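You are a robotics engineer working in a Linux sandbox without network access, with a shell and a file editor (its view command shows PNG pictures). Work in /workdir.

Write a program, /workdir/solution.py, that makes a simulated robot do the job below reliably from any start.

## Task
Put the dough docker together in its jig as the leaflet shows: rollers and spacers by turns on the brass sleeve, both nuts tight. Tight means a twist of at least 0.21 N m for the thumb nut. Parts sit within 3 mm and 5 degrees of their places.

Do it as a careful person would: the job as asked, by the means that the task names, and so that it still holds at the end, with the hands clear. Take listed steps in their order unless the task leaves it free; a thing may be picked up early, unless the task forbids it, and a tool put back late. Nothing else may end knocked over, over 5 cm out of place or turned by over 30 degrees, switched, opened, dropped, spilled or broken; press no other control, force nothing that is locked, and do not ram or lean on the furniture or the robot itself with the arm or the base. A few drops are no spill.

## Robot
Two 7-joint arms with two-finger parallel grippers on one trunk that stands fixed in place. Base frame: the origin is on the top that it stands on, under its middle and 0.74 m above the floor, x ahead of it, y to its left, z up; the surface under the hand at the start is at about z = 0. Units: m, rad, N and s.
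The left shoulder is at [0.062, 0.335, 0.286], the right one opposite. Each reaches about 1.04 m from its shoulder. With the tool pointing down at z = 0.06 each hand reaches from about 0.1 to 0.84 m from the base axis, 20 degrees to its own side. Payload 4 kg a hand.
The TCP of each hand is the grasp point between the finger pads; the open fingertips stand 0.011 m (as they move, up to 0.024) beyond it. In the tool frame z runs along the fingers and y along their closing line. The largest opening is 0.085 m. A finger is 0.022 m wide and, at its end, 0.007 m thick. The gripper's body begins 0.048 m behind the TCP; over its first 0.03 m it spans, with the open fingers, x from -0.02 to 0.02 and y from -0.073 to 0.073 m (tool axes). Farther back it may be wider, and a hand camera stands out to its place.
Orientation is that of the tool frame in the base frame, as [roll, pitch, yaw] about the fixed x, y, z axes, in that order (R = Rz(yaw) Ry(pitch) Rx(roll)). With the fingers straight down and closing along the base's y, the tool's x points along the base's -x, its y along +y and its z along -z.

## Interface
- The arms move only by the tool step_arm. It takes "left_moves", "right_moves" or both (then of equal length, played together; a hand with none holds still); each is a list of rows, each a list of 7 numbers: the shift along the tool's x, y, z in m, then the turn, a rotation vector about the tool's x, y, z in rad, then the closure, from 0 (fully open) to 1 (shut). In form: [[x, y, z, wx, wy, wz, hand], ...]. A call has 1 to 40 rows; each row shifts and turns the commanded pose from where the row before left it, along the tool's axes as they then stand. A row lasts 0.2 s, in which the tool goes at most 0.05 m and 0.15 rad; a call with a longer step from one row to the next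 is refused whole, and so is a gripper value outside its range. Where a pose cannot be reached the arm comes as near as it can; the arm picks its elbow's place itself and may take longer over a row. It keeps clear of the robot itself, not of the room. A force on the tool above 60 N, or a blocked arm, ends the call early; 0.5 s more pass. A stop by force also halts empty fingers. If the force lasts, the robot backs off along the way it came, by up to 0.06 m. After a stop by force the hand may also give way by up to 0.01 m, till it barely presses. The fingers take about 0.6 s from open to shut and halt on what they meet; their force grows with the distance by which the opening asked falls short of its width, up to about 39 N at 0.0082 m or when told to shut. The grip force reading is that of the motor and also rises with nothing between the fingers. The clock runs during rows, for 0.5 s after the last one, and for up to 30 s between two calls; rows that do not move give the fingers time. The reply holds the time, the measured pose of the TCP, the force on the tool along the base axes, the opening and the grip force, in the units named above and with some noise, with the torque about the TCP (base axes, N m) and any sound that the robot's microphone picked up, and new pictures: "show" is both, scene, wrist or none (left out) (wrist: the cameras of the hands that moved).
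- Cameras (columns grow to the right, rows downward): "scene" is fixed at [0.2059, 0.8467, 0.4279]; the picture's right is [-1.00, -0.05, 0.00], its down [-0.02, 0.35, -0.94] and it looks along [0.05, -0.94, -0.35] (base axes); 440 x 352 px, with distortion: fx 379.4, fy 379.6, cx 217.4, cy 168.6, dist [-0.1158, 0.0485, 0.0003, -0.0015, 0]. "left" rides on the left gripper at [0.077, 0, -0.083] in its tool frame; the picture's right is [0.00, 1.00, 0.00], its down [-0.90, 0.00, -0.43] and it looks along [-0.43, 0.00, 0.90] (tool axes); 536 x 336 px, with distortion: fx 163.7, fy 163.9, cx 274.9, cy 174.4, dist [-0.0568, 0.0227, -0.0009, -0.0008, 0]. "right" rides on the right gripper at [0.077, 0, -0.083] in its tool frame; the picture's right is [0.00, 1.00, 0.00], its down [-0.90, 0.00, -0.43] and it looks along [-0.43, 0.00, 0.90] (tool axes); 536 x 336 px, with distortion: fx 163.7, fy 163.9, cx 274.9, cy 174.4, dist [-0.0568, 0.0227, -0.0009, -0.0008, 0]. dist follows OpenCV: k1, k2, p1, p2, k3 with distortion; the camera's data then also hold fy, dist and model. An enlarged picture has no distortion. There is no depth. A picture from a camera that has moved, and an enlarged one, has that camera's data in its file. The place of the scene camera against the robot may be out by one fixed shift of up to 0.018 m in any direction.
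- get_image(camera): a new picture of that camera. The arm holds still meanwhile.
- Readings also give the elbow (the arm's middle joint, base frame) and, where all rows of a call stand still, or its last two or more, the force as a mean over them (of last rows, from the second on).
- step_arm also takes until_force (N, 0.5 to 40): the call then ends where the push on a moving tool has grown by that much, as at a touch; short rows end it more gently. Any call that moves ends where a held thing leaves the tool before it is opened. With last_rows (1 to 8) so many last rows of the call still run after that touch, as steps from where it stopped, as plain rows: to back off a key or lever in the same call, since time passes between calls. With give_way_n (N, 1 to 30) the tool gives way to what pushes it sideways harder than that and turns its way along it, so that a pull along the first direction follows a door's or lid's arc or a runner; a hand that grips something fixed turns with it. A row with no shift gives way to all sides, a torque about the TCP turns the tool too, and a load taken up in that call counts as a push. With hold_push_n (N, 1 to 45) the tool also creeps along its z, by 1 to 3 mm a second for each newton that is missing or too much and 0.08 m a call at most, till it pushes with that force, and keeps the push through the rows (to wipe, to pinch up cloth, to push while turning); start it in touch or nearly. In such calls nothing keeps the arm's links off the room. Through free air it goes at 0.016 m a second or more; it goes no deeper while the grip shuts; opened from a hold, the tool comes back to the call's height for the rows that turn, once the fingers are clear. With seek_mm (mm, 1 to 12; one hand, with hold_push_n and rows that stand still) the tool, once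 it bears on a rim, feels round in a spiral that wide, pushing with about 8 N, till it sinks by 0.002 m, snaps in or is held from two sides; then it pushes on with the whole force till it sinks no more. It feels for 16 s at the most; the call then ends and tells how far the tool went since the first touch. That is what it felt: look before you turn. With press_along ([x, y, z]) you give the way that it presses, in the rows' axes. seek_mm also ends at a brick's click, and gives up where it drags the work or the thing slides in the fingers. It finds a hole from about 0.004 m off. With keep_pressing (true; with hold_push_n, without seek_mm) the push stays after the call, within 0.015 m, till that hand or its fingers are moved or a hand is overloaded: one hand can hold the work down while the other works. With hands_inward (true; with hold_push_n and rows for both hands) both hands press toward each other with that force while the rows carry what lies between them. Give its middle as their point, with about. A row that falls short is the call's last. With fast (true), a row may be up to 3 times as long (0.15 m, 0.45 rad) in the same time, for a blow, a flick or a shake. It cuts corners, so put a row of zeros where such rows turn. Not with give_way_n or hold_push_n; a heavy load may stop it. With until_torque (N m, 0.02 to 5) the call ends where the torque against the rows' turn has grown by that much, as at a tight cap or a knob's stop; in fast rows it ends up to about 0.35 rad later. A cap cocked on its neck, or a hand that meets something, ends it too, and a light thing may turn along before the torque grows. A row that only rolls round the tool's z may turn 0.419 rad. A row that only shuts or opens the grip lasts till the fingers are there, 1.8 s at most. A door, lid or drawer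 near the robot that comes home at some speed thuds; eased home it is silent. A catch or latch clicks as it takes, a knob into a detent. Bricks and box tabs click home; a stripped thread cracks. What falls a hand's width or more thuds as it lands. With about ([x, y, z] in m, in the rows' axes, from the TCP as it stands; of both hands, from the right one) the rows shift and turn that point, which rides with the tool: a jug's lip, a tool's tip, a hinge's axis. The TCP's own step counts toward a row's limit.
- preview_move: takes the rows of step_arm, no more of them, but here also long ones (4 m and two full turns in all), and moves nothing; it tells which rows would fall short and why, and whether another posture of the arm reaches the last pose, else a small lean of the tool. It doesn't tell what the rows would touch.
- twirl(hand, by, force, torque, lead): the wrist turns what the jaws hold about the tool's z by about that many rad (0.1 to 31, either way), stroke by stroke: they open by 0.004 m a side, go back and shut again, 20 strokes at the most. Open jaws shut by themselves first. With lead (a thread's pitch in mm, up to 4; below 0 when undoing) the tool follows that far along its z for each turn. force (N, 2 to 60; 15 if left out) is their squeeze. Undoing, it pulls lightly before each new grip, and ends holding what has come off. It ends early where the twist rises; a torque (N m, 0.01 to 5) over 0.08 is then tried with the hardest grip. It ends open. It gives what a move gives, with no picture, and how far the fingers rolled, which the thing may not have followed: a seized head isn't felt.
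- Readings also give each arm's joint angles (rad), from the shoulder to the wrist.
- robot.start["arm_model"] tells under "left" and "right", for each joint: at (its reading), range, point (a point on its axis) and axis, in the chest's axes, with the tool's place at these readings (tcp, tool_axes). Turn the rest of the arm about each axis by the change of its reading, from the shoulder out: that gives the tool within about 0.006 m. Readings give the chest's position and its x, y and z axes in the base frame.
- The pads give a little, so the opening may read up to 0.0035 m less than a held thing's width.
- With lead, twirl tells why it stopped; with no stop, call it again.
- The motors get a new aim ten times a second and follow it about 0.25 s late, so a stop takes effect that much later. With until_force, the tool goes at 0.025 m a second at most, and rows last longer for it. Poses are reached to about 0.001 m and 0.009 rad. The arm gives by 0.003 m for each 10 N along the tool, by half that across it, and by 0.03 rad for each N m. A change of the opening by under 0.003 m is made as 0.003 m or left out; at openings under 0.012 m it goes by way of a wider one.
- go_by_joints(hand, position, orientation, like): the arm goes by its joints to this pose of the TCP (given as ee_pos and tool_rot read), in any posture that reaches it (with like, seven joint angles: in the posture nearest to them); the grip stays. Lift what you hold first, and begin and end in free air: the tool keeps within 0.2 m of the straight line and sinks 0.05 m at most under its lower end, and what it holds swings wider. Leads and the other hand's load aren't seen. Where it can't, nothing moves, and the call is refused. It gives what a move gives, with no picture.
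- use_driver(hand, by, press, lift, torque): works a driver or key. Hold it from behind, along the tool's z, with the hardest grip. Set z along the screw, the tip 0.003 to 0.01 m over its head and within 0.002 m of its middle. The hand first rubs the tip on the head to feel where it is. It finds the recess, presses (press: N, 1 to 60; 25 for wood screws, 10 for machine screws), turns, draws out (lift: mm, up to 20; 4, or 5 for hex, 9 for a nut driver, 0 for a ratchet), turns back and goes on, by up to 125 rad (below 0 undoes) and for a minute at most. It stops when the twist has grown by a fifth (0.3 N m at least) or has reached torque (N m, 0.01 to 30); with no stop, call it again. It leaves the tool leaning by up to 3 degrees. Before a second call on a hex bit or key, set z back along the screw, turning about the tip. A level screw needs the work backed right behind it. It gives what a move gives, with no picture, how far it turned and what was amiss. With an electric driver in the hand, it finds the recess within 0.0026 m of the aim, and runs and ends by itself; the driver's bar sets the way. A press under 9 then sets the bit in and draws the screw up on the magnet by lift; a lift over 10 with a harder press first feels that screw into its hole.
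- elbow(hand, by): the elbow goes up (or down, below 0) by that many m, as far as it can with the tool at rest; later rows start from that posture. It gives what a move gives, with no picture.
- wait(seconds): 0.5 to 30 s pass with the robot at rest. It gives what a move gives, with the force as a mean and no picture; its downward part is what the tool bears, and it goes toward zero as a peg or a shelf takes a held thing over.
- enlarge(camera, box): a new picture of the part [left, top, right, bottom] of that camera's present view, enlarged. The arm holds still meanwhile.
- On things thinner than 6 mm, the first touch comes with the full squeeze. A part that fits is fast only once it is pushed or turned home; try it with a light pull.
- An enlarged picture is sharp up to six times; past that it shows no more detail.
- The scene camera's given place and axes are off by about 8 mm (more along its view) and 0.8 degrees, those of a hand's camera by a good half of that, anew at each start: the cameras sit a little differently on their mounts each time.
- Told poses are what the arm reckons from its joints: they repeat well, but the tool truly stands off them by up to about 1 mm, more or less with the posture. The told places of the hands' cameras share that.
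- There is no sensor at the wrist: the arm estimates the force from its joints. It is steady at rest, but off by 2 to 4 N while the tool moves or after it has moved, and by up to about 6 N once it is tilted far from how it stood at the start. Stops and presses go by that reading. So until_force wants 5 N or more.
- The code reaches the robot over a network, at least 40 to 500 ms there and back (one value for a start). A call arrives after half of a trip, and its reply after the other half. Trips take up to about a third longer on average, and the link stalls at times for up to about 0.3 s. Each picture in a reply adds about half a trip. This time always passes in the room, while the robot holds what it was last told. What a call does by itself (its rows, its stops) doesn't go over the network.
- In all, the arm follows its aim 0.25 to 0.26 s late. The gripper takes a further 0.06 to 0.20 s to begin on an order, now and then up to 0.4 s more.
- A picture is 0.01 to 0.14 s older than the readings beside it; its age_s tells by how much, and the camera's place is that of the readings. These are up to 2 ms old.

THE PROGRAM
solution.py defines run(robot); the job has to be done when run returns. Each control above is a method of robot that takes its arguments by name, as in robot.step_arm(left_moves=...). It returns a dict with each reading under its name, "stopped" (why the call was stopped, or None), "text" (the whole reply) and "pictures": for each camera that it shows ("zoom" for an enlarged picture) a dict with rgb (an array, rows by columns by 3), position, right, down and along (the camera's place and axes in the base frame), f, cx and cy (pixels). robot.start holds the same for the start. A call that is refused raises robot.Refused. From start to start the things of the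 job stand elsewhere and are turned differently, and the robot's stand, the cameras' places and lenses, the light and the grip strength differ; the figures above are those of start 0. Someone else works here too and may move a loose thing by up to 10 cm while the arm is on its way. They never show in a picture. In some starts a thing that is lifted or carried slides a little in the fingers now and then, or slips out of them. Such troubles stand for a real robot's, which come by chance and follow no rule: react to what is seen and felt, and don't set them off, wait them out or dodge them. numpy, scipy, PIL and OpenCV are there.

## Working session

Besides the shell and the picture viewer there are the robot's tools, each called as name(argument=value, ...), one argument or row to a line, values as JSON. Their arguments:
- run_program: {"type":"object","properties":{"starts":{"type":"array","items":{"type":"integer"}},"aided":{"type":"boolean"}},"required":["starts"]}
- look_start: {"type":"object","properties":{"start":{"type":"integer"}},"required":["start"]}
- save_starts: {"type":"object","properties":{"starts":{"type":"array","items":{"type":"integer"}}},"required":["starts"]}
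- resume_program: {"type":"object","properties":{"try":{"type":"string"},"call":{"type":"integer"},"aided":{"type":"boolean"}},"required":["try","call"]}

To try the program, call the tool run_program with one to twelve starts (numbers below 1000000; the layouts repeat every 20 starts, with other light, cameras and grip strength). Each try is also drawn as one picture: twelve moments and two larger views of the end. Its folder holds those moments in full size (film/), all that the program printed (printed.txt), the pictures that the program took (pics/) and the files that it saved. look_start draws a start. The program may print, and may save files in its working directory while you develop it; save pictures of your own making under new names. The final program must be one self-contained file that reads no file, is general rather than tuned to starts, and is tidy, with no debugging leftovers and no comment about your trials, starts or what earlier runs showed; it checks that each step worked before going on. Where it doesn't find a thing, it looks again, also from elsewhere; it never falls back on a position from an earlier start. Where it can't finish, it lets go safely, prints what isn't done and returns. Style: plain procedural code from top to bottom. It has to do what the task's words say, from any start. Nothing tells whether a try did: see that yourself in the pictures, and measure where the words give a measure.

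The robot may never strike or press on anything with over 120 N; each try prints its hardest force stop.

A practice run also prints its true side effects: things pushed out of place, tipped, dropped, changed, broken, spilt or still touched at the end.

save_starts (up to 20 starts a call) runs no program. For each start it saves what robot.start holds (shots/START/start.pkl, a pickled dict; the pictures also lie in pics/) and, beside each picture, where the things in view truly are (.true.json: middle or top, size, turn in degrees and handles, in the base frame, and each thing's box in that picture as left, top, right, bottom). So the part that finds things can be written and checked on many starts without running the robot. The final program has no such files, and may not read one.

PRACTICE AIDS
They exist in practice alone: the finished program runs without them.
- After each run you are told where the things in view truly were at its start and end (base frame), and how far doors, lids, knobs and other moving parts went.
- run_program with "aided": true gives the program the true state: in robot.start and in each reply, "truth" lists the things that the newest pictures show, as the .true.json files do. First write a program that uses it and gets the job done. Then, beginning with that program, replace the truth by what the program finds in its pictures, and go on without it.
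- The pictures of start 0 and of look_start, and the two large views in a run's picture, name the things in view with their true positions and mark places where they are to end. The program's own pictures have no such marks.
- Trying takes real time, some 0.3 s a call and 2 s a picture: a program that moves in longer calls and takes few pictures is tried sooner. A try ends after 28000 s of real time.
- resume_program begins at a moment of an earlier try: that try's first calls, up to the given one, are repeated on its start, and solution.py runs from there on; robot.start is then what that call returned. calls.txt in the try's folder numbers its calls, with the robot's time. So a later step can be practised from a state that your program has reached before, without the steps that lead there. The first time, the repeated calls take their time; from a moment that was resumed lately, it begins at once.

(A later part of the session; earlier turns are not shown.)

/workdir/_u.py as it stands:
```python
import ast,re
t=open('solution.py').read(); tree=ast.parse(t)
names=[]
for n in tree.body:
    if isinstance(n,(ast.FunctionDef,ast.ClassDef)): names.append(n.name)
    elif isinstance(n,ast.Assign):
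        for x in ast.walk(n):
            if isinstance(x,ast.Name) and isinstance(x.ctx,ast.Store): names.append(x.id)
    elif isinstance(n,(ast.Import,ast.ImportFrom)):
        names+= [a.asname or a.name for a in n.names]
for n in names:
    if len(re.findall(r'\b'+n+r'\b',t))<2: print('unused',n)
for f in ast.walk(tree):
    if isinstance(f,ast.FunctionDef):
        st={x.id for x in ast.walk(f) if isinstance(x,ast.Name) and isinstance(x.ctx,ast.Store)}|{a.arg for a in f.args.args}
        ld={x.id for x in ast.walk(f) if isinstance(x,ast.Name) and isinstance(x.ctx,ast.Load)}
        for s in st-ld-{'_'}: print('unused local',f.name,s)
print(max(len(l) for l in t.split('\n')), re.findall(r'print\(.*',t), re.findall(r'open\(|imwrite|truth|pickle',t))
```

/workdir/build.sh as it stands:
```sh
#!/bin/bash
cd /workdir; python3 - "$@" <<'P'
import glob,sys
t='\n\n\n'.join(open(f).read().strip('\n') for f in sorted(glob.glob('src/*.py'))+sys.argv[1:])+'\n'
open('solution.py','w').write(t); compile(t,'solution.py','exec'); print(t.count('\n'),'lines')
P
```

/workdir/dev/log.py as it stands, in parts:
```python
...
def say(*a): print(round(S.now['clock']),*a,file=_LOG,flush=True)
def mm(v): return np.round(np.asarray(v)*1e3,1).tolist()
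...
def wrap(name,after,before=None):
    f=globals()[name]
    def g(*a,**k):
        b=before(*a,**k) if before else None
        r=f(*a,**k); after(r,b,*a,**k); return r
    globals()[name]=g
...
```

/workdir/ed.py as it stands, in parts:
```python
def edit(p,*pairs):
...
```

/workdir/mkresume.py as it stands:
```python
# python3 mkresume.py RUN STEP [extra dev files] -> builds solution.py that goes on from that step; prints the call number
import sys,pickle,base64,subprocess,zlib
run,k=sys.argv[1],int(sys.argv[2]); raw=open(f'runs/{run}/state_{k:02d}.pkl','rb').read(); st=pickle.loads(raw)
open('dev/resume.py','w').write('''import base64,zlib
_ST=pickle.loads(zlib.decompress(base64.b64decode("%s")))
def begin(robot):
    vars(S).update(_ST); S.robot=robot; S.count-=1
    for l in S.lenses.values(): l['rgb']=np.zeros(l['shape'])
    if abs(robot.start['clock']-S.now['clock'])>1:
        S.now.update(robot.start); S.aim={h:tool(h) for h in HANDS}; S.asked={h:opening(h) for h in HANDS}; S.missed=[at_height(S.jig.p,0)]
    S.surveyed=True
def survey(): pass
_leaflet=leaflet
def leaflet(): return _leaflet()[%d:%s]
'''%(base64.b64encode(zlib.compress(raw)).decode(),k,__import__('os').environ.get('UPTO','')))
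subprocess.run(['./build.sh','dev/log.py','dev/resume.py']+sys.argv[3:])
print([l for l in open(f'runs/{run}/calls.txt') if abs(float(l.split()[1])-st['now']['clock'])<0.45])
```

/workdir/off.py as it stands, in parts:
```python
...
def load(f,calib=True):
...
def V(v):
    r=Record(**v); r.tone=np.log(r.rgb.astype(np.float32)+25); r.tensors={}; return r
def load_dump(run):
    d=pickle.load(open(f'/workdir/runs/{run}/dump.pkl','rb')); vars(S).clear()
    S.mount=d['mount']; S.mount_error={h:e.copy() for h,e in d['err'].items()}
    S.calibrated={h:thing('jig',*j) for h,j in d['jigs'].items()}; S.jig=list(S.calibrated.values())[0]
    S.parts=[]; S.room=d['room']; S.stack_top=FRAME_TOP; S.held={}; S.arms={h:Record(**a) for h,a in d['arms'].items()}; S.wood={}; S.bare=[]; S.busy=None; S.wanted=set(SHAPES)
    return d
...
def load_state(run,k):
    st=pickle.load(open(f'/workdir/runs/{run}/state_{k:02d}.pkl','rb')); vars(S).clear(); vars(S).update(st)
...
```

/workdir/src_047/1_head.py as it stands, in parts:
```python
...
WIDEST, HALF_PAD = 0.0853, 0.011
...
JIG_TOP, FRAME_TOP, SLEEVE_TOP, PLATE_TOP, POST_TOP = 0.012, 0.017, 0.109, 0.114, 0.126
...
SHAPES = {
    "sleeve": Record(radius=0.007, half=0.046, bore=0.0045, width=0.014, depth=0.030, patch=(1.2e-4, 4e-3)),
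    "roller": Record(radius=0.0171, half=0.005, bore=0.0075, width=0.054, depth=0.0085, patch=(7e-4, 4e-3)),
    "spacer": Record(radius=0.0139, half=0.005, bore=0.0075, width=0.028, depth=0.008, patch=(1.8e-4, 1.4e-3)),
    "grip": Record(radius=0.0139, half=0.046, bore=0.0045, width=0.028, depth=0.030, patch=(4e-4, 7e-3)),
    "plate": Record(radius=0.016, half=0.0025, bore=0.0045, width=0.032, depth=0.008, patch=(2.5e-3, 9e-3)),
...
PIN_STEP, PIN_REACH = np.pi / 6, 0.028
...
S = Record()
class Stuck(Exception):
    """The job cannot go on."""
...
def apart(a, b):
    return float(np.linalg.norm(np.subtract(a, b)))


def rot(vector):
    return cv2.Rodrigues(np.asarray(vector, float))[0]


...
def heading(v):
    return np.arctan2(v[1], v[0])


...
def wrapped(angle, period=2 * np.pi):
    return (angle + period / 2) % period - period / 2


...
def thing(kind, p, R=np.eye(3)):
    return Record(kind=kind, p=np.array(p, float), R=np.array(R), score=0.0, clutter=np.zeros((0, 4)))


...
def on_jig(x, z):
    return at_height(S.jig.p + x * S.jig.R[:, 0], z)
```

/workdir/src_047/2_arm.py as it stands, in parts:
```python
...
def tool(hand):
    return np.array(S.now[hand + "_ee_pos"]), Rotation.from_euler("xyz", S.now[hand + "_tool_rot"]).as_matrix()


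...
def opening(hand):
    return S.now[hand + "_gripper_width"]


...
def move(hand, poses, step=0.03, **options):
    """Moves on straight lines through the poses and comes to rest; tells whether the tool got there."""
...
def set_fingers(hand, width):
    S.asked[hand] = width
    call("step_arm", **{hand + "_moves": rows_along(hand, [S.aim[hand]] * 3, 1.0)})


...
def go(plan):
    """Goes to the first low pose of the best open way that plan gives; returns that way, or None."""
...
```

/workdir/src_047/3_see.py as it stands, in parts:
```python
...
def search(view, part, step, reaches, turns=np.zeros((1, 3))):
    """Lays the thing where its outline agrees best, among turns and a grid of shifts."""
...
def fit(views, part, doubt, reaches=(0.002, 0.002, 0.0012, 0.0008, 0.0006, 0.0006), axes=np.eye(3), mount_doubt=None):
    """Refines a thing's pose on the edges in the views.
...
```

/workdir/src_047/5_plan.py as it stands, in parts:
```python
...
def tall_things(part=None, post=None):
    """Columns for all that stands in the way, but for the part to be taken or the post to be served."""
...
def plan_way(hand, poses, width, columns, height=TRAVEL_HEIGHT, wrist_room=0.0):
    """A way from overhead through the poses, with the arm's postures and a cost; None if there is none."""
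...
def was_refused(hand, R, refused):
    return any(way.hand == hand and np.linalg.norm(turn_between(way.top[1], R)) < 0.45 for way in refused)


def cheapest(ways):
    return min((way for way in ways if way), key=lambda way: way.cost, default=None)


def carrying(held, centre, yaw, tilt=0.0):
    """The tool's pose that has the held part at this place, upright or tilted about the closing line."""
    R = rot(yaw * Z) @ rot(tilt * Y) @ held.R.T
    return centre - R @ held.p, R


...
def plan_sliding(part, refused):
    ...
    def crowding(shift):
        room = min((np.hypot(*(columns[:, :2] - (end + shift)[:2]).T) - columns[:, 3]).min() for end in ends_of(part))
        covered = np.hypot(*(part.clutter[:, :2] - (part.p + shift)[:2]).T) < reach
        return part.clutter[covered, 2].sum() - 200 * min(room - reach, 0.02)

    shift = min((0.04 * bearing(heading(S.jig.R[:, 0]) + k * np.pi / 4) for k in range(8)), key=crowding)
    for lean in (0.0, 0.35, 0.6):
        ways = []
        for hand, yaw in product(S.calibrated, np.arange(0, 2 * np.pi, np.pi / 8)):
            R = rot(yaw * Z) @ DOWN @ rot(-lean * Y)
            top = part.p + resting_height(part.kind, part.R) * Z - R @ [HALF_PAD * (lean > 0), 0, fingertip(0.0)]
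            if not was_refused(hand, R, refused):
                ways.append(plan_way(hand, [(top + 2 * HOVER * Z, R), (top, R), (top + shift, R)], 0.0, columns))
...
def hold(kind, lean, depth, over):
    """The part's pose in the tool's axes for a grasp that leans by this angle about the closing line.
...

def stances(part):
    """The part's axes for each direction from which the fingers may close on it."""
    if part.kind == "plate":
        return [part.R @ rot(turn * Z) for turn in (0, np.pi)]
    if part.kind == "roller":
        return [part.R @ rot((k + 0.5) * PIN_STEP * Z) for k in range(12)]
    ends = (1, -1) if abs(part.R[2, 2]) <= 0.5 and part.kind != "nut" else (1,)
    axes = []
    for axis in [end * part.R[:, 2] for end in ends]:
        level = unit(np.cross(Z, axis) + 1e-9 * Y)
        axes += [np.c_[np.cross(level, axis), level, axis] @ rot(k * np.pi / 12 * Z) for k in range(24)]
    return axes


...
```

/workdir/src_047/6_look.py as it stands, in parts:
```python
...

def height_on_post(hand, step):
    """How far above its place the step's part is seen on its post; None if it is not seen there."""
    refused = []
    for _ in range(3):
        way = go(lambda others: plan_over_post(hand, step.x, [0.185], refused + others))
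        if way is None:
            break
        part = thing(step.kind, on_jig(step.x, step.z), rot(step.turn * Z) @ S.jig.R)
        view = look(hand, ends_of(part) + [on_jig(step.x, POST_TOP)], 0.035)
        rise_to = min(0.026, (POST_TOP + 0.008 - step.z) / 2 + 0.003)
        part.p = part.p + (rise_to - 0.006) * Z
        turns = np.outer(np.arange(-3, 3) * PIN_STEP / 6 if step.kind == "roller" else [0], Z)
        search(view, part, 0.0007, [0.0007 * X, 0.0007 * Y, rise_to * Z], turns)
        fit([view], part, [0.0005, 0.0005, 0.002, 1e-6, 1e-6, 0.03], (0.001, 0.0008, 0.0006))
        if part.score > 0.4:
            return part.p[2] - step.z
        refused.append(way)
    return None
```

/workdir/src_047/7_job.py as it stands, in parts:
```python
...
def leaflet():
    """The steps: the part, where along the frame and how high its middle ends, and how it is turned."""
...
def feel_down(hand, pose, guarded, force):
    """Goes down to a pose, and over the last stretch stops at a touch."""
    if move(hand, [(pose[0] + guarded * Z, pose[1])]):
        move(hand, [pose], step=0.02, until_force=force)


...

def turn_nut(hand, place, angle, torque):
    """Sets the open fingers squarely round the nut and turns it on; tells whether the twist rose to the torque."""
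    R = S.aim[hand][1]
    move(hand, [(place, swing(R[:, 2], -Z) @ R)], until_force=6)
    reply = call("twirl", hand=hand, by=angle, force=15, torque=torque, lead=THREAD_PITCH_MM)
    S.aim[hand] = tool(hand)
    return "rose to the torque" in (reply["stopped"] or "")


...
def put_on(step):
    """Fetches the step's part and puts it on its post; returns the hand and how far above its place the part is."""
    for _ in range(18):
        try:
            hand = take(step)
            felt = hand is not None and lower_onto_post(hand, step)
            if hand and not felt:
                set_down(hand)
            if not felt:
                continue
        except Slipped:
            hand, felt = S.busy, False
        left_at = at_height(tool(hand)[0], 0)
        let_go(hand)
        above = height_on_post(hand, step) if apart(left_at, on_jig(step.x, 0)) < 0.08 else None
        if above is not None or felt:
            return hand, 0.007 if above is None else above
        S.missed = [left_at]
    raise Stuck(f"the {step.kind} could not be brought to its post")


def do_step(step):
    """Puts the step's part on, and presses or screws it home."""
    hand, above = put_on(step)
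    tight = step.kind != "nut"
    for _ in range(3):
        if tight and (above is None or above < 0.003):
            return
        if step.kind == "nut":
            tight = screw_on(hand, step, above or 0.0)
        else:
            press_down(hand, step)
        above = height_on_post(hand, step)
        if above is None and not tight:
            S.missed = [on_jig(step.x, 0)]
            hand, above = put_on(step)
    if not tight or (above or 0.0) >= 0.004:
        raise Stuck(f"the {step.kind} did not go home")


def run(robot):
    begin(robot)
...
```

```bash
cd /workdir && cat off.py | head -80; cat dev/press.py
```

```text
import glob,pickle,sys,os,time
import numpy as np, cv2
G={}
def load_src():
    t='\n\n'.join(open(f).read() for f in sorted(glob.glob('/workdir/src/*.py')))
    exec(compile(t,'src','exec'),globals())
load_src()
KINDS={'brass sleeve':'sleeve','wooden grip':'grip','pin roller':'roller','green spacer':'spacer','side plate':'plate','thumb nut':'nut'}
def surveys(): return sorted(glob.glob('/workdir/runs/01[45]_start*/survey.pkl'),key=lambda f:f.split('start')[1])
def load(f,calib=True):
    d=pickle.load(open(f,'rb')); vars(S).clear()
    S.mount=d['mount']; S.mount_error={h:(e.copy() if calib else e*0) for h,e in d['err'].items()}
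    S.jig=thing('jig',*d['jig']); S.parts=[]; S.room=np.zeros((0,4)); S.stack_top=FRAME_TOP; S.held={}; S.arms={h:Record(**a) for h,a in d['arms'].items()}; S.placed=[]; S.wood={}; S.cleared=[]
    views=[]; truth=[]
    for v in d['views']:
        r=Record(**v); r.tone=np.log(r.rgb.astype(np.float32)+25); r.tensors={}; views.append(r)
        for t in v['truth']:
            if not any(o['name']==t['name'] and o['centre']==t['centre'] for o in truth): truth.append(t)
    return views,truth
def save_grid(name,ims,cols,scale=1.0):
    ims=[cv2.resize(i,None,fx=scale,fy=scale,interpolation=cv2.INTER_AREA) if scale!=1 else i for i in ims]
    h=max(i.shape[0] for i in ims); w=max(i.shape[1] for i in ims)
    out=np.zeros((h*((len(ims)+cols-1)//cols),w*cols,3),np.uint8)
    for k,i in enumerate(ims): out[k//cols*h:k//cols*h+i.shape[0],k%cols*w:k%cols*w+i.shape[1]]=i
    cv2.imwrite(name,out[:,:,::-1])
def V(v):
    r=Record(**v); r.tone=np.log(r.rgb.astype(np.float32)+25); r.tensors={}; return r
def load_dump(run):
    d=pickle.load(open(f'/workdir/runs/{run}/dump.pkl','rb')); vars(S).clear()
    S.mount=d['mount']; S.mount_error={h:e.copy() for h,e in d['err'].items()}
    S.calibrated={h:thing('jig',*j) for h,j in d['jigs'].items()}; S.jig=list(S.calibrated.values())[0]
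    S.parts=[]; S.room=d['room']; S.stack_top=FRAME_TOP; S.held={}; S.arms={h:Record(**a) for h,a in d['arms'].items()}; S.wood={}; S.bare=[]; S.busy=None; S.wanted=set(SHAPES)
    return d
def draw(v,things,im=None,col=(255,0,0)):
    im=v.rgb.copy() if im is None else im
    for t in things:
        pts=outline(v,t)[0] if not isinstance(t,np.ndarray) else t
        for u in project(v,pts):
            if abs(u).max()<2000: cv2.circle(im,tuple(np.round(u*16).astype(int).tolist()),12,col,-1,cv2.LINE_AA,4)
    return im
mm=lambda v: np.round(np.asarray(v)*1e3,1).tolist()
def load_state(run,k):
    st=pickle.load(open(f'/workdir/runs/{run}/state_{k:02d}.pkl','rb')); vars(S).clear(); vars(S).update(st)
def showway(w):
    if w is None: print('  None'); return
    print('  ',w.hand,'cost',round(w.cost,2),'top',mm(w.top[0]),'lean',round(np.degrees(np.arccos(min(1,-w.top[1][2,2])))),'yaw',round(np.degrees(heading(w.top[1][:,0]))),'q',np.round(w.angles[0],2).tolist())
import json
from PIL import Image
def pic_view(path,hand='left'):
    j=json.load(open(path.replace('.png','.json'))); rgb=np.array(Image.open(path).convert('RGB'))
    return V(dict(hand=hand,p=np.array(j['position']),R=camera_axes(j),f=j['f'],c=np.array([j['cx'],j['cy']])-0.5,rgb=rgb,holding=False))
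MODE=2
def do_step(step):
    hand='right'; S.busy=hand; S.jig=S.calibrated[hand]; S.jig.p=S.jig.p+[0.0021,-0.0003,0]; S.missed=[]
    p,R=tool(hand); S.held[hand]=thing('plate',R.T@(on_jig(0,0.1139)-p),R.T@S.jig.R); S.asked[hand]=0.0
    if MODE==1:
        jiggle(hand); say('bottom',mm(bottom_of_held(hand)))
    let_go(hand)
    say('above',height_on_post(hand,step))
    if MODE==2: press_down(hand,step); say('above',height_on_post(hand,step))
```

```bash
cd /workdir && cat > _a.py <<'P'
from off import *
for run in sorted(glob.glob('runs/041_start*')):
    run=run[5:]; d=load_dump(run); out=[]
    for v,step,jp,jR in d['post']:
        step=Record(**step)
        if step.kind!='roller': continue
        view=V(v); S.jig=thing('jig',jp,jR)
        part = thing(step.kind, on_jig(step.x, step.z), rot(step.turn * Z) @ S.jig.R)
        rise_to = min(0.026, (POST_TOP + 0.008 - step.z) / 2 + 0.003)
        part.p = part.p + (rise_to - 0.006) * Z
        turns = np.outer(np.arange(-3, 3) * PIN_STEP / 6, Z)
        search(view, part, 0.0007, [0.0007 * X, 0.0007 * Y, rise_to * Z], turns)
        fit([view], part, [0.0005, 0.0005, 0.002, 1e-6, 1e-6, 0.03], (0.001, 0.0008, 0.0006))
        sp=lambda part: np.degrees(wrapped(heading(part.R[:,0])-heading(S.jig.R[:,0])-step.turn,PIN_STEP))
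        q=thing(step.kind, on_jig(step.x, step.z), rot(step.turn * Z) @ S.jig.R)
        search(view, q, 0.0007, [0.0007 * X, 0.0007 * Y], np.outer(np.arange(-15, 15) * PIN_STEP / 30, Z))
        out.append(f"{step.z*1e3:.0f}:{sp(part):+.1f}/{sp(q):+.0f}({(part.p[2]-step.z)*1e3:+.0f},{part.score:.2f})")
    print(run,*out)
P
python3 _a.py
```

```text
041_start200 22:-0.6/+0(-3,0.63) 42:+0.2/+1(-1,0.61) 62:-0.1/+0(-2,0.62) 82:+0.3/+1(-2,0.65) 102:+0.3/+0(-1,0.68)
041_start202 22:+0.4/+0(-2,0.64) 42:+0.6/+1(-1,0.58) 62:+0.1/+0(-2,0.59) 82:+0.1/-0(-2,0.68) 102:-0.5/+0(-2,0.69)
041_start203 22:+2.1/+2(-1,0.64) 42:+6.3/+6(+0,0.55) 62:-0.3/+1(-2,0.55) 82:+0.7/+1(-0,0.63) 102:+0.1/+0(-2,0.67)
041_start204 22:-1.4/-2(-2,0.61) 42:+4.0/+4(-5,0.60) 62:+0.2/+0(-2,0.65) 82:-0.8/-2(-2,0.63)
041_start206 22:+0.9/+1(-2,0.60) 42:+0.7/+3(-0,0.49) 62:-0.2/+0(-2,0.61) 82:-0.1/-0(-3,0.64) 102:+0.0/+0(-2,0.76)
041_start207 22:+1.8/+2(-0,0.64) 42:+4.2/+4(+1,0.56) 62:-0.1/+0(-3,0.56) 82:-0.9/-1(-0,0.57) 102:-0.0/+0(-1,0.71)
041_start210 22:+9.8/+10(-3,0.63) 42:+1.4/+2(-4,0.59) 62:-0.0/+0(-2,0.63) 82:+0.1/-0(-2,0.67) 102:+1.6/+2(-2,0.72)
041_start213 22:-2.9/-3(-2,0.60) 42:+0.1/+0(-0,0.58) 62:+0.2/+1(+1,0.55) 82:+0.1/-0(-3,0.64) 102:-0.2/+0(-1,0.74)
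041_start214 22:-0.0/+0(-2,0.59) 42:+0.2/-0(+0,0.56) 62:+0.0/+0(-3,0.57) 82:+0.1/-0(-1,0.62) 102:-0.0/+0(-1,0.66)
041_start215 22:+1.3/+1(-0,0.60) 42:+1.6/+1(-1,0.58) 62:+0.3/+0(+0,0.58) 82:+0.1/-0(-1,0.64) 102:+0.2/+0(-2,0.73)
041_start216 22:+0.6/+1(+0,0.61) 42:+0.6/+1(-2,0.60) 62:+0.3/+0(-1,0.58) 82:-0.2/+0(-2,0.61) 102:-0.1/+0(-2,0.69)
041_start217 22:-3.6/-3(-0,0.60) 42:-1.0/-1(+0,0.57) 62:-0.1/+0(-3,0.52) 82:-0.1/+1(-1,0.56) 102:-0.3/+0(-1,0.69)
```

View /workdir/runs/041_start210/o_0257.4_on.jpg

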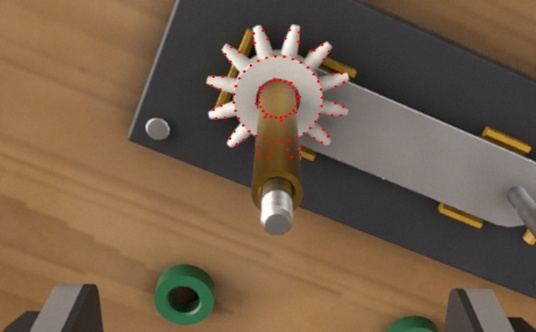

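```bash
cd /workdir && cat > _e.py <<'P'
from ed import edit
edit('src/6_look.py',
('''def height_on_post(hand, step):
    """How far above its place the step's part is seen on its post; None if it is not seen there."""
''','''def see_on_post(hand, step):
    """The step's part as it is seen on its post; None if it is not seen there."""
'''),
('''            return part.p[2] - step.z
        refused.append(way)
    return None''','''            return part
        refused.append(way)
    return None


def height_on_post(hand, step):
    """How far above its place the step's part is seen on its post; None if it is not seen there."""
    part = see_on_post(hand, step)
    return part and part.p[2] - step.z'''))
edit('src/5_plan.py',
('''def stances(part):''','''def plan_turning(hand, step, spun, refused):
    """The best way to lean past the sleeve, take a roller on it by two opposite pins and turn it back by spun."""
    columns, ways = tall_things(), []
    for lean, k in product(np.radians((-30, 30, 40, 50)), range(12)):
        held = hold("roller", lean, 0.008, 2 * HALF_PAD * np.cos(lean) - 0.001)
        yaw = heading(S.jig.R[:, 0]) + step.turn + k * PIN_STEP
        poses = [carrying(held, on_jig(step.x, z), yaw + turn) for z, turn in ((0.15, spun), (step.z, spun), (step.z, 0.0))]
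        if not was_refused(hand, poses[0][1], refused):
            ways.append(plan_way(hand, poses, SHAPES["roller"].width + 0.014, columns))
    return cheapest(ways)


def stances(part):'''))
edit('src/7_job.py',
('''def turn_nut(''','''def turn_roller(hand, step):
    """Turns a roller that has spun on its way down the sleeve until its pins stand as on the leaflet."""
    for _ in range(3):
        roller = see_on_post(hand, step)
        spun = wrapped(heading(roller.R[:, 0]) - heading(S.jig.R[:, 0]) - step.turn, PIN_STEP) if roller else 0.0
        way = abs(spun) > np.radians(3.5) and go(lambda refused: plan_turning(hand, step, spun, refused))
        if not way:
            return
        set_fingers(hand, way.width)
        feel_down(hand, way.poses[1], 0.02, 6)
        if apart(tool(hand)[0], way.poses[1][0]) < 0.003:
            set_fingers(hand, SHAPES["roller"].width - 0.002)
            move(hand, way.poses[2:], until_force=15)
            set_fingers(hand, way.width)
        move(hand, way.poses[:1])


def turn_nut('''),
('''        if tight and (above is None or above < 0.003):
            return
''','''        if tight and (above is None or above < 0.003):
            break
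'''),
('''        raise Stuck(f"the {step.kind} did not go home")
''','''        raise Stuck(f"the {step.kind} did not go home")
    if step.kind == "roller":
        turn_roller(hand, step)
'''))
P
python3 _e.py && cat >> dev/log.py <<'P'
def _so(r,b,hand,step):
    if r and step.kind=='roller': say('    spun',round(np.degrees(wrapped(heading(r.R[:,0])-heading(S.jig.R[:,0])-step.turn,PIN_STEP)),1))
wrap('see_on_post',_so)
wrap('plan_turning',lambda r,b,hand,step,spun,refused: say('  TURNING',r and (round(r.cost,2),'lean',round(np.degrees(np.arccos(-r.top[1][2,2]))),'camup',r.top[1][2,0]>0,mm(r.poses[1][0])),len(refused)))
def _sf(r,b,hand,width):
    if abs(width-0.052)<1e-4: say('    pinched',opening(hand),S.now[hand+'_grip_force'],S.now[hand+'_wrist_force'],mm(tool(hand)[0]))
wrap('set_fingers',_sf)
P
cat > _a.py <<'P'
from off import *
for run in sorted(glob.glob('runs/041_start*'))+sorted(glob.glob('runs/033_start*')):
    run=run[5:]; out=[]
    for k in (1,3,5,9):
        try: load_state(run,k)
        except Exception: continue
        step=leaflet()[k]
        for hand in S.calibrated:
            w=plan_turning(hand,step,0.15,[])
            out.append('   none   ' if w is None else f"{hand[0]}{np.degrees(np.arccos(-w.top[1][2,2]))*np.sign(w.top[1][2,0]):+.0f}:{w.cost:.1f} ")
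        out.append('|')
    print(run,*out)
P
python3 _a.py
```

```text
041_start200 r+50:1.8  l-30:1.4  | r+40:1.5  l+40:1.2  | r+40:1.3  l-30:1.1  | r+30:0.7  l+40:0.4  |
041_start202 r-30:1.8  l+30:1.5  | r+50:1.1  l+50:1.1  | r+50:1.1  l-30:1.1  | r-30:0.6  l+30:0.3  |
041_start203 r-30:1.8  l-30:1.5  | r+50:1.2  l+40:1.1  | r+50:1.2  l+40:1.1  | r-30:0.7  l+30:0.4  |
041_start204 l-30:1.9  r-30:1.5  | l+50:1.6  r+40:1.1  | l-30:1.6  r+40:0.8  | l-30:0.4  r-30:0.7  |
041_start206 r-30:1.7  l-30:1.4  | r+50:1.2  l+50:1.0  | r+50:1.2  l+40:0.9  | r-30:0.4  l-30:0.7  |
041_start207 r+50:1.7  l+40:1.4  | r+40:1.5  l+50:1.0  | r+40:1.3  l+40:0.9  | r+30:0.6  l+40:0.4  |
041_start210 r+50:1.7  l-30:1.5  | r+40:1.4  l-30:1.3  | r+40:1.2  l+40:1.1  | r+30:0.7  l+30:0.4  |
041_start213 r+50:1.7  l+40:1.4  | r+40:1.4  l+50:0.7  | r+40:1.3  l+50:0.6  | r+30:0.7  l+40:0.3  |
041_start214 l-30:1.5  | l+50:1.3  | l+50:0.9  | l-30:0.4  |
041_start215 l+50:1.7  r+50:1.3  | l+50:0.9  r+50:0.7  | l+50:0.9  r+50:0.7  | l-30:0.6  r-30:0.3  |
041_start216 r+40:1.8  l+40:1.4  | r+40:1.4  l+50:0.8  | r+40:1.3  l+50:0.7  | r-30:0.4  l+50:0.6  |
041_start217 r-30:1.8  l-30:1.6  | r+40:1.5  l-30:1.3  | r+50:1.2  l+50:1.0  | r+30:0.4  l+30:0.8  |
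033_start120 r+50:1.8  l-30:1.5  | r+40:1.4  l+40:1.2  | r+40:1.3  l+40:1.0  | r+30:0.7  l-30:0.4  |
033_start121 r-30:1.8  l+40:1.4  | r+50:1.6  l+40:1.2  | r+40:1.3  l+50:1.0  | r-30:0.4  l+50:0.6  |
033_start122 r-30:1.8  l+30:1.5  | r+50:1.1  l+50:1.1  | r+50:1.1  l+50:1.0  | r-30:0.6  l+30:0.3  |
033_start124 l-30:1.9  r-30:1.5  | l+50:1.5  r+40:1.1  | l-30:1.6  r+40:0.8  | l-30:0.4  r-30:0.7  |
033_start125 r-30:1.8  l-30:1.5  | r+50:1.2  l+40:1.1  | r+50:1.2  l+40:1.1  | r-30:0.4  l-30:0.7  |
033_start128 r-30:1.8  l+30:1.5  | r+50:1.1  l+50:0.7  | r+50:1.1  l+50:0.7  | r-30:0.4  l+40:0.6  |
033_start129 r-30:1.6  l+40:1.7  | r+40:1.4  l+50:0.8  | r+40:1.3  l+50:0.9  | r+30:0.6  l-30:0.4  |
033_start131 r-30:1.8  l-30:1.5  | r+50:1.2  l+40:1.1  | r+50:1.2  l+40:0.9  | r-30:0.4  l+30:0.7  |
033_start132 r+50:1.8  l-30:1.4  | r+50:1.1  l+50:0.7  | r+40:1.3  l+50:0.6  | r-30:0.4  l+50:0.6  |
033_start135 r+40:1.5  l+50:1.2  | r+50:1.1  l+50:0.8  | r+50:1.0  l+50:0.7  | r+40:0.5  l-30:0.4  |
033_start138 r-30:1.8  l+40:1.4  | r+50:1.6  l+50:1.2  | r+40:1.3  l+40:0.9  | r+30:0.7  l-30:0.4  |
033_start139 r+50:1.8  l-30:1.5  | r+50:1.1  l+50:0.8  | r+40:1.3  l+50:0.8  | r+30:0.7  l-30:0.4  |
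```

```bash
cd /workdir && UPTO=5 python3 mkresume.py 041_start210 1
```

```text
1856 lines
['101 201.3 s step_arm\n', '102 201.7 s enlarge\n']
```

resume_program(
  try="041_start210",
  call=102,
)

```text
start 210: the program ran to its end; ended at 415 s after 126 calls; force stops 0; side effects: none; picture: runs/048_start210/film.png
truly, at the start (base frame, m): brass sleeve middle [0.4, -0.25, 0.054], turned -90.0 degrees; wooden grip middle [0.601, -0.169, 0.046], turned -69.0 degrees; pin roller middle [0.183, 0.219, 0.005], turned 78.0 degrees; pin roller middle [0.22, 0.125, 0.005], turned 15.0 degrees; pin roller middle [0.306, 0.295, 0.005], turned -103.0 degrees; pin roller middle [0.419, 0.115, 0.005], turned -5.0 degrees; pin roller middle [0.328, 0.179, 0.005], turned 113.0 degrees; green spacer middle [0.198, -0.005, 0.005], turned 62.0 degrees; green spacer middle [0.126, 0.028, 0.005], turned 158.0 degrees; green spacer middle [0.089, -0.146, 0.005], turned 147.0 degrees; green spacer middle [0.216, -0.12, 0.005], turned -31.0 degrees; side plate middle [0.32, -0.295, 0.021], turned -90.0 degrees; thumb nut middle [0.231, -0.189, 0.012], turned -60.0 degrees; thumb nut middle [0.164, -0.238, 0.007], turned 46.0 degrees; ring cake leaflet middle [0.623, -0.57, 0.133], turned -90.0 degrees; almond ring middle [0.445, -0.492, 0.011], turned -90.0 degrees
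truly, at the end (base frame, m): brass sleeve middle [0.31, -0.005, 0.063], turned -70.0 degrees; wooden grip middle [0.601, -0.169, 0.046], turned -69.0 degrees; pin roller middle [0.183, 0.219, 0.005], turned 78.0 degrees; pin roller middle [0.311, -0.005, 0.022], turned -58.0 degrees; pin roller middle [0.306, 0.295, 0.005], turned -103.0 degrees; pin roller middle [0.31, -0.006, 0.042], turned -46.0 degrees; pin roller middle [0.328, 0.179, 0.005], turned 113.0 degrees; green spacer middle [0.31, -0.005, 0.052], turned 68.0 degrees; green spacer middle [0.126, 0.028, 0.005], turned 158.0 degrees; green spacer middle [0.089, -0.146, 0.005], turned 147.0 degrees; green spacer middle [0.31, -0.005, 0.032], turned -9.0 degrees; side plate middle [0.32, -0.295, 0.021], turned -90.0 degrees; thumb nut middle [0.231, -0.189, 0.012], turned -60.0 degrees; thumb nut middle [0.164, -0.238, 0.007], turned 46.0 degrees; docker frame middle [0.31, -0.06, 0.069], turned -90.0 degrees; chocolate star topper middle [0.215, -0.675, 0.039], turned -90.0 degrees
```

```bash
cd /workdir && d=$(ls -d runs/048*) && echo $d && cat $d/log.txt | cut -c1-200; cat $d/printed.txt
```

```text
runs/048_start210
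201 STEP 1 roller at 201.3
220 examine left roller True [219.4, 125.2, 5.0] moved [0.1, -1.1, -5.0] tilt 0 0.85 clutter 0
232   grasp True lean 6 cost 0.89 w 0.0548 43.6
238   in hand [-0.2, -0.3, -0.0] [-0.1, -0.3, -0.0] stay/slid 0.84 0.84 w 0.0548
238   post [0.2, -0.0] [0.83]
245     down to 60.2 off [-0.2, 0.1] skew [0.1, -1.0, 0.0]
257     spun 1.8
257   on post roller -5.2 0.61
260     spun 1.8
260 STEP 2 spacer at 259.6
277 examine left spacer True [215.3, -119.8, 5.0] moved [0.4, -0.3, 0.1] tilt 0 0.93 clutter 52
289   grasp True lean 0 cost 0.19 w 0.028 44.1
293   in hand [-0.4, -0.3, -0.0] [-0.0, -0.1, -0.0] stay/slid 0.88 0.88 w 0.028
293   post [0.1, -0.2] [0.9]
300     down to 56.1 off [0.4, 0.2] skew [0.4, -1.2, 0.2]
313   on post spacer -2.0 0.66
313 STEP 3 roller at 313.1
329 examine left roller True [418.7, 115.0, 5.0] moved [0.1, 1.2, -3.9] tilt 0 0.83 clutter 0
341   grasp True lean 0 cost 0.14 w 0.0548 43.4
345   in hand [-0.1, -0.3, 0.0] [0.1, -0.2, -0.2] stay/slid 0.83 0.83 w 0.0548
345   post [-0.4, 0.1] [0.83]
353     down to 61.6 off [-0.0, 0.5] skew [0.3, -1.2, -0.1]
363     spun -0.9
363   on post roller -0.6 0.61
366     spun -0.9
366 STEP 4 spacer at 365.5
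379 examine left spacer True [197.6, -4.9, 5.0] moved [0.2, 0.2, -0.2] tilt 0 0.91 clutter 8
391   grasp True lean 0 cost 0.34 w 0.028 43.7
395   in hand [0.3, -0.2, -0.0] [-0.0, -0.1, -0.0] stay/slid 0.83 0.83 w 0.028
395   post [-0.1, 0.0] [0.83]
403     down to 56.6 off [-0.1, -0.2] skew [0.4, -1.2, 0.0]
412   on post spacer -1.9 0.68
415 END cpu 6
```

```bash
cd /workdir && cat > dev/turn.py <<'P'
_leaflet=leaflet
def leaflet(): return _leaflet()[:4]
_do=do_step
def true_spin(step):
    t=[o for o in S.now['truth'] if o['name']=='pin roller' and abs(o['centre'][2]-step.z)<0.004 and apart(o['centre'][:2],on_jig(step.x,0)[:2])<0.01]
    return [(round(np.degrees(wrapped(np.radians(v)-heading(S.jig.R[:,0])-step.turn,PIN_STEP)),1)) for o in t for k,v in o.items() if 'turn' in k or 'yaw' in k]
def do_step(step):
    _do(step)
    if step.kind=='roller':
        say('  TRUE',true_spin(step))
        for d in (13,-7,-6):
            step.turn+=np.radians(d); turn_roller(S.busy,step); say('  TRUE',true_spin(step))
P
./build.sh dev/log.py dev/turn.py; python3 - <<'P'
import json,glob
f=glob.glob('/workdir/shots/*/pics/*left.true.json')[0]; print(json.dumps(json.load(open(f)))[:500])
P
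```

```text
1857 lines
{"time_s": 0.0, "things": [{"name": "brass sleeve", "centre": [0.422, -0.259, 0.054], "size": [0.014, 0.014, 0.092], "yaw": -91.0, "tilt": 0, "foot_top_z": [0.008, 0.1], "box": [38, 125, 106, 143]}, {"name": "wooden grip", "centre": [0.27, -0.325, 0.054], "size": [0.028, 0.027, 0.092], "yaw": -137.0, "tilt": 0, "foot_top_z": [0.008, 0.1], "box": [-100, -22, 18, 41]}, {"name": "pin roller", "centre": [0.156, 0.249, 0.005], "size": [0.056, 0.056, 0.01], "yaw": 65.0, "tilt": 0, "foot_top_z": [0.0, 
```

run_program(
  starts=[210,204],
  aided=true,
)

```text
start 210: the program ran to its end; ended at 524 s after 301 calls; force stops 0; side effects: none; picture: runs/049_start210/film.png
truly, at the start (base frame, m): brass sleeve middle [0.4, -0.25, 0.054], turned -90.0 degrees; wooden grip middle [0.601, -0.169, 0.046], turned -69.0 degrees; pin roller middle [0.183, 0.219, 0.005], turned 78.0 degrees; pin roller middle [0.22, 0.125, 0.005], turned 15.0 degrees; pin roller middle [0.306, 0.295, 0.005], turned -103.0 degrees; pin roller middle [0.419, 0.115, 0.005], turned -5.0 degrees; pin roller middle [0.328, 0.179, 0.005], turned 113.0 degrees; green spacer middle [0.198, -0.005, 0.005], turned 62.0 degrees; green spacer middle [0.126, 0.028, 0.005], turned 158.0 degrees; green spacer middle [0.089, -0.146, 0.005], turned 147.0 degrees; green spacer middle [0.216, -0.12, 0.005], turned -31.0 degrees; side plate middle [0.32, -0.295, 0.021], turned -90.0 degrees; thumb nut middle [0.231, -0.189, 0.012], turned -60.0 degrees; thumb nut middle [0.164, -0.238, 0.007], turned 46.0 degrees; ring cake leaflet middle [0.623, -0.57, 0.133], turned -90.0 degrees; almond ring middle [0.445, -0.492, 0.011], turned -90.0 degrees
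truly, at the end (base frame, m): brass sleeve middle [0.31, -0.005, 0.063], turned -91.0 degrees; wooden grip middle [0.601, -0.169, 0.046], turned -69.0 degrees; pin roller middle [0.183, 0.219, 0.005], turned 78.0 degrees; pin roller middle [0.31, -0.005, 0.022], turned -60.0 degrees; pin roller middle [0.306, 0.295, 0.005], turned -103.0 degrees; pin roller middle [0.309, -0.006, 0.042], turned -44.0 degrees; pin roller middle [0.328, 0.179, 0.005], turned 113.0 degrees; green spacer middle [0.198, -0.005, 0.005], turned 62.0 degrees; green spacer middle [0.126, 0.028, 0.005], turned 158.0 degrees; green spacer middle [0.089, -0.146, 0.005], turned 147.0 degrees; green spacer middle [0.309, -0.006, 0.032], turned -4.0 degrees; side plate middle [0.32, -0.295, 0.021], turned -90.0 degrees; thumb nut middle [0.231, -0.189, 0.012], turned -60.0 degrees; thumb nut middle [0.164, -0.238, 0.007], turned 46.0 degrees; docker frame middle [0.31, -0.06, 0.069], turned -90.0 degrees; chocolate star topper middle [0.215, -0.675, 0.039], turned -90.0 degrees

start 204: the program ran to its end; ended at 502 s after 328 calls; force stops 0; side effects: none; picture: runs/049_start204/film.png
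truly, at the start (base frame, m): brass sleeve middle [0.312, 0.333, 0.054], turned 48.0 degrees; wooden grip middle [0.388, 0.083, 0.046], turned 119.0 degrees; pin roller middle [0.26, -0.215, 0.005], turned 72.0 degrees; pin roller middle [0.357, -0.119, 0.005], turned 58.0 degrees; pin roller middle [0.101, -0.044, 0.005], turned 126.0 degrees; pin roller middle [0.07, 0.091, 0.005], turned 145.0 degrees; green spacer middle [0.301, 0.051, 0.005], turned 166.0 degrees; green spacer middle [0.272, 0.009, 0.005], turned -40.0 degrees; green spacer middle [0.336, 0.112, 0.005], turned 106.0 degrees; green spacer middle [0.393, -0.006, 0.005], turned -21.0 degrees; side plate middle [0.402, 0.312, 0.021], turned 48.0 degrees; thumb nut middle [0.508, 0.146, 0.007], turned 122.0 degrees; thumb nut middle [0.595, 0.213, 0.007], turned 95.0 degrees; blue parts board middle [0.402, 0.312, 0.015], turned 48.0 degrees; docker frame middle [0.247, 0.12, 0.069], turned 45.0 degrees; almond ring middle [0.457, 0.521, 0.011], turned 45.0 degrees
truly, at the end (base frame, m): brass sleeve middle [0.208, 0.082, 0.063], turned 27.0 degrees; wooden grip middle [0.388, 0.083, 0.046], turned 119.0 degrees; pin roller middle [0.26, -0.215, 0.005], turned 72.0 degrees; pin roller middle [0.357, -0.119, 0.005], turned 58.0 degrees; pin roller middle [-0.062, -0.076, 0.005], turned 33.0 degrees; pin roller middle [0.208, 0.082, 0.042], turned 120.0 degrees; pin roller middle [0.208, 0.082, 0.022], turned 165.0 degrees; green spacer middle [0.208, 0.082, 0.032], turned -151.0 degrees; green spacer middle [0.272, 0.009, 0.005], turned -40.0 degrees; green spacer middle [0.336, 0.112, 0.005], turned 106.0 degrees; green spacer middle [0.393, -0.006, 0.005], turned -21.0 degrees; side plate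 middle [0.402, 0.312, 0.021], turned 48.0 degrees; thumb nut middle [0.508, 0.146, 0.007], turned 122.0 degrees; thumb nut middle [0.595, 0.213, 0.007], turned 95.0 degrees; docker frame middle [0.247, 0.12, 0.069], turned 45.0 degrees; ring cake leaflet middle [0.386, 0.703, 0.133], turned 45.0 degrees
```

```bash
cd /workdir && for d in runs/049*; do echo $d; grep -v "examine\|grasp\|in hand\|  post\|down to\|calib\|parts\|room" $d/log.txt | cut -c1-160; cat $d/printed.txt; done
```

```text
runs/049_start204
10 jig [257.8, 118.6, 0.0] -135 0.35
142 STEP 0 sleeve at 142.4
186    ! step_arm stopped in row 3 (right hand): the held thing left the tool; the commanded pose is now the measured one [] [206.4, 81.7, 184.1] 
186   SLIPPED sleeve [206.4, 81.7, 184.1] 0.0
191   on post sleeve -0.8 0.6
191 STEP 1 roller at 191.0
199   noted new [('roller', [100.3, -42.9, 7.8], 0.73)] gone []
235     spun -4.1
235   on post roller -2.4 0.64
237     spun -4.2
237   TURNING (np.float64(1.46), 'lean', 30, 'camup', np.False_, [207.4, 83.4, 42.4]) 0
246     pinched 0.0559 20.6 [0.2, -0.5, 1.3] [207.7, 83.3, 42.8]
254     spun -0.2
254   TRUE [np.float64(0.0)]
255     spun -13.4
255   TURNING (np.float64(1.44), 'lean', 30, 'camup', np.False_, [207.3, 83.3, 42.4]) 0
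264     pinched 0.0559 21.4 [0.5, 1.0, 0.7] [207.6, 83.3, 42.6]
272     spun -0.1
272   TRUE [np.float64(0.0)]
274     spun 6.7
274   TURNING (np.float64(1.44), 'lean', 30, 'camup', np.False_, [207.1, 83.0, 42.4]) 0
283     pinched 0.0559 21.4 [0.7, -0.9, 2.6] [207.6, 83.0, 42.4]
291     spun 0.6
291   TRUE [np.float64(1.0)]
293     spun 6.5
293   TURNING (np.float64(1.45), 'lean', 30, 'camup', np.False_, [207.2, 83.2, 42.4]) 0
303     pinched 0.0559 21.5 [0.8, 1.4, 1.4] [207.0, 83.2, 42.4]
310     spun 0.2
310   TRUE [np.float64(0.0)]
310 STEP 2 spacer at 310.0
359   on post spacer -2.5 0.67
359 STEP 3 roller at 358.6
407     spun 3.5
407   on post roller -1.7 0.62
409     spun 4.3
409   TURNING (np.float64(1.08), 'lean', 40, 'camup', np.True_, [203.5, 84.8, 61.9]) 0
423     pinched 0.0559 16.7 [0.7, -0.1, 2.0] [202.9, 84.7, 61.8]
434     spun -1.1
434   TRUE [np.float64(-1.0)]
436     spun -14.2
436   TURNING (np.float64(0.98), 'lean', 40, 'camup', np.True_, [203.8, 85.3, 61.9]) 0
449     pinched 0.0559 17.0 [1.1, 0.3, 1.4] [203.7, 85.3, 62.1]
457     spun -0.2
457   TRUE [np.float64(0.0)]
459     spun 6.7
459   TURNING (np.float64(0.97), 'lean', 40, 'camup', np.True_, [203.2, 84.0, 61.9]) 0
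468     pinched 0.0559 20.1 [1.6, 0.2, 3.1] [203.7, 83.4, 62.2]
476     spun -0.8
476   TRUE [np.float64(-1.0)]
478     spun 5.2
478   TURNING (np.float64(0.98), 'lean', 40, 'camup', np.True_, [203.5, 84.7, 61.9]) 0
488     pinched 0.0559 21.0 [0.8, -0.8, 2.1] [203.1, 84.7, 62.2]
499     spun 0.0
499   TRUE [np.float64(0.0)]
501 END cpu 24
runs/049_start210
9 jig [312.7, -54.2, 0.0] 89 0.38
141 STEP 0 sleeve at 141.0
202   on post sleeve -0.5 0.61
202 STEP 1 roller at 202.5
259     spun -0.9
259   on post roller -4.1 0.64
261     spun -0.8
261   TRUE [np.float64(-0.8)]
263     spun -14.1
263   TURNING (np.float64(1.47), 'lean', 30, 'camup', np.False_, [311.5, -4.0, 42.4]) 0
274     pinched 0.056 20.9 [-2.8, 0.8, 1.5] [311.7, -4.0, 42.5]
282     spun -0.2
282   TRUE [np.float64(0.2)]
284     spun 6.6
284   TURNING (np.float64(1.45), 'lean', 30, 'camup', np.False_, [311.3, -3.6, 42.4]) 0
296     pinched 0.056 20.7 [-2.1, 1.0, 1.6] [311.3, -3.5, 42.5]
304     spun 0.1
304   TRUE [np.float64(0.2)]
306     spun 5.9
306   TURNING (np.float64(1.44), 'lean', 30, 'camup', np.False_, [311.4, -3.8, 42.4]) 0
317     pinched 0.056 20.9 [-2.6, 1.0, 0.9] [311.1, -4.0, 42.7]
326     spun 0.1
326   TRUE [np.float64(0.2)]
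326 STEP 2 spacer at 325.9
376   on post spacer -0.6 0.62
376 STEP 3 roller at 376.5
426     spun -0.3
426   on post roller -2.1 0.64
429     spun -0.3
429   TRUE [np.float64(0.2)]
431     spun -13.5
431   TURNING (np.float64(1.14), 'lean', 40, 'camup', np.True_, [304.3, -6.4, 61.9]) 0
446     pinched 0.056 21.1 [0.6, 1.8, -0.2] [304.9, -6.1, 61.8]
460     spun 0.0
460   TRUE [np.float64(0.2)]
462     spun 5.9
462   TURNING (np.float64(1.06), 'lean', 40, 'camup', np.True_, [304.8, -7.6, 61.9]) 0
477     pinched 0.056 21.0 [2.0, 3.4, 0.5] [304.9, -7.5, 61.5]
490     spun 0.8
490   TRUE [np.float64(1.2)]
492     spun 6.1
492   TURNING (np.float64(1.03), 'lean', 50, 'camup', np.True_, [300.9, -8.5, 60.7]) 0
508     pinched 0.056 20.4 [1.5, 3.6, -1.4] [300.9, -8.3, 61.4]
521     spun 1.1
521   TRUE [np.float64(1.2)]
524 END cpu 29
```

```bash
cd /workdir && cat > _e.py <<'P'
from ed import edit
edit('src/7_job.py',
('''        except Slipped:
            hand, felt = S.busy, False
''','''        except Slipped:
            print(f"The {step.kind} slipped out of the fingers; looking for it.")
            hand, felt = S.busy, False
'''))
P
python3 _e.py && ./build.sh && python3 _u.py && cp -r src src_050 && cp solution.py solution_050.py
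```

```text
1748 lines
unused run
133 ['print(f"The {step.kind} slipped out of the fingers; looking for it.")', 'print(f"Stopped: {trouble}. Not done: {\', \'.join(step.kind for step in steps)}.")'] []
```

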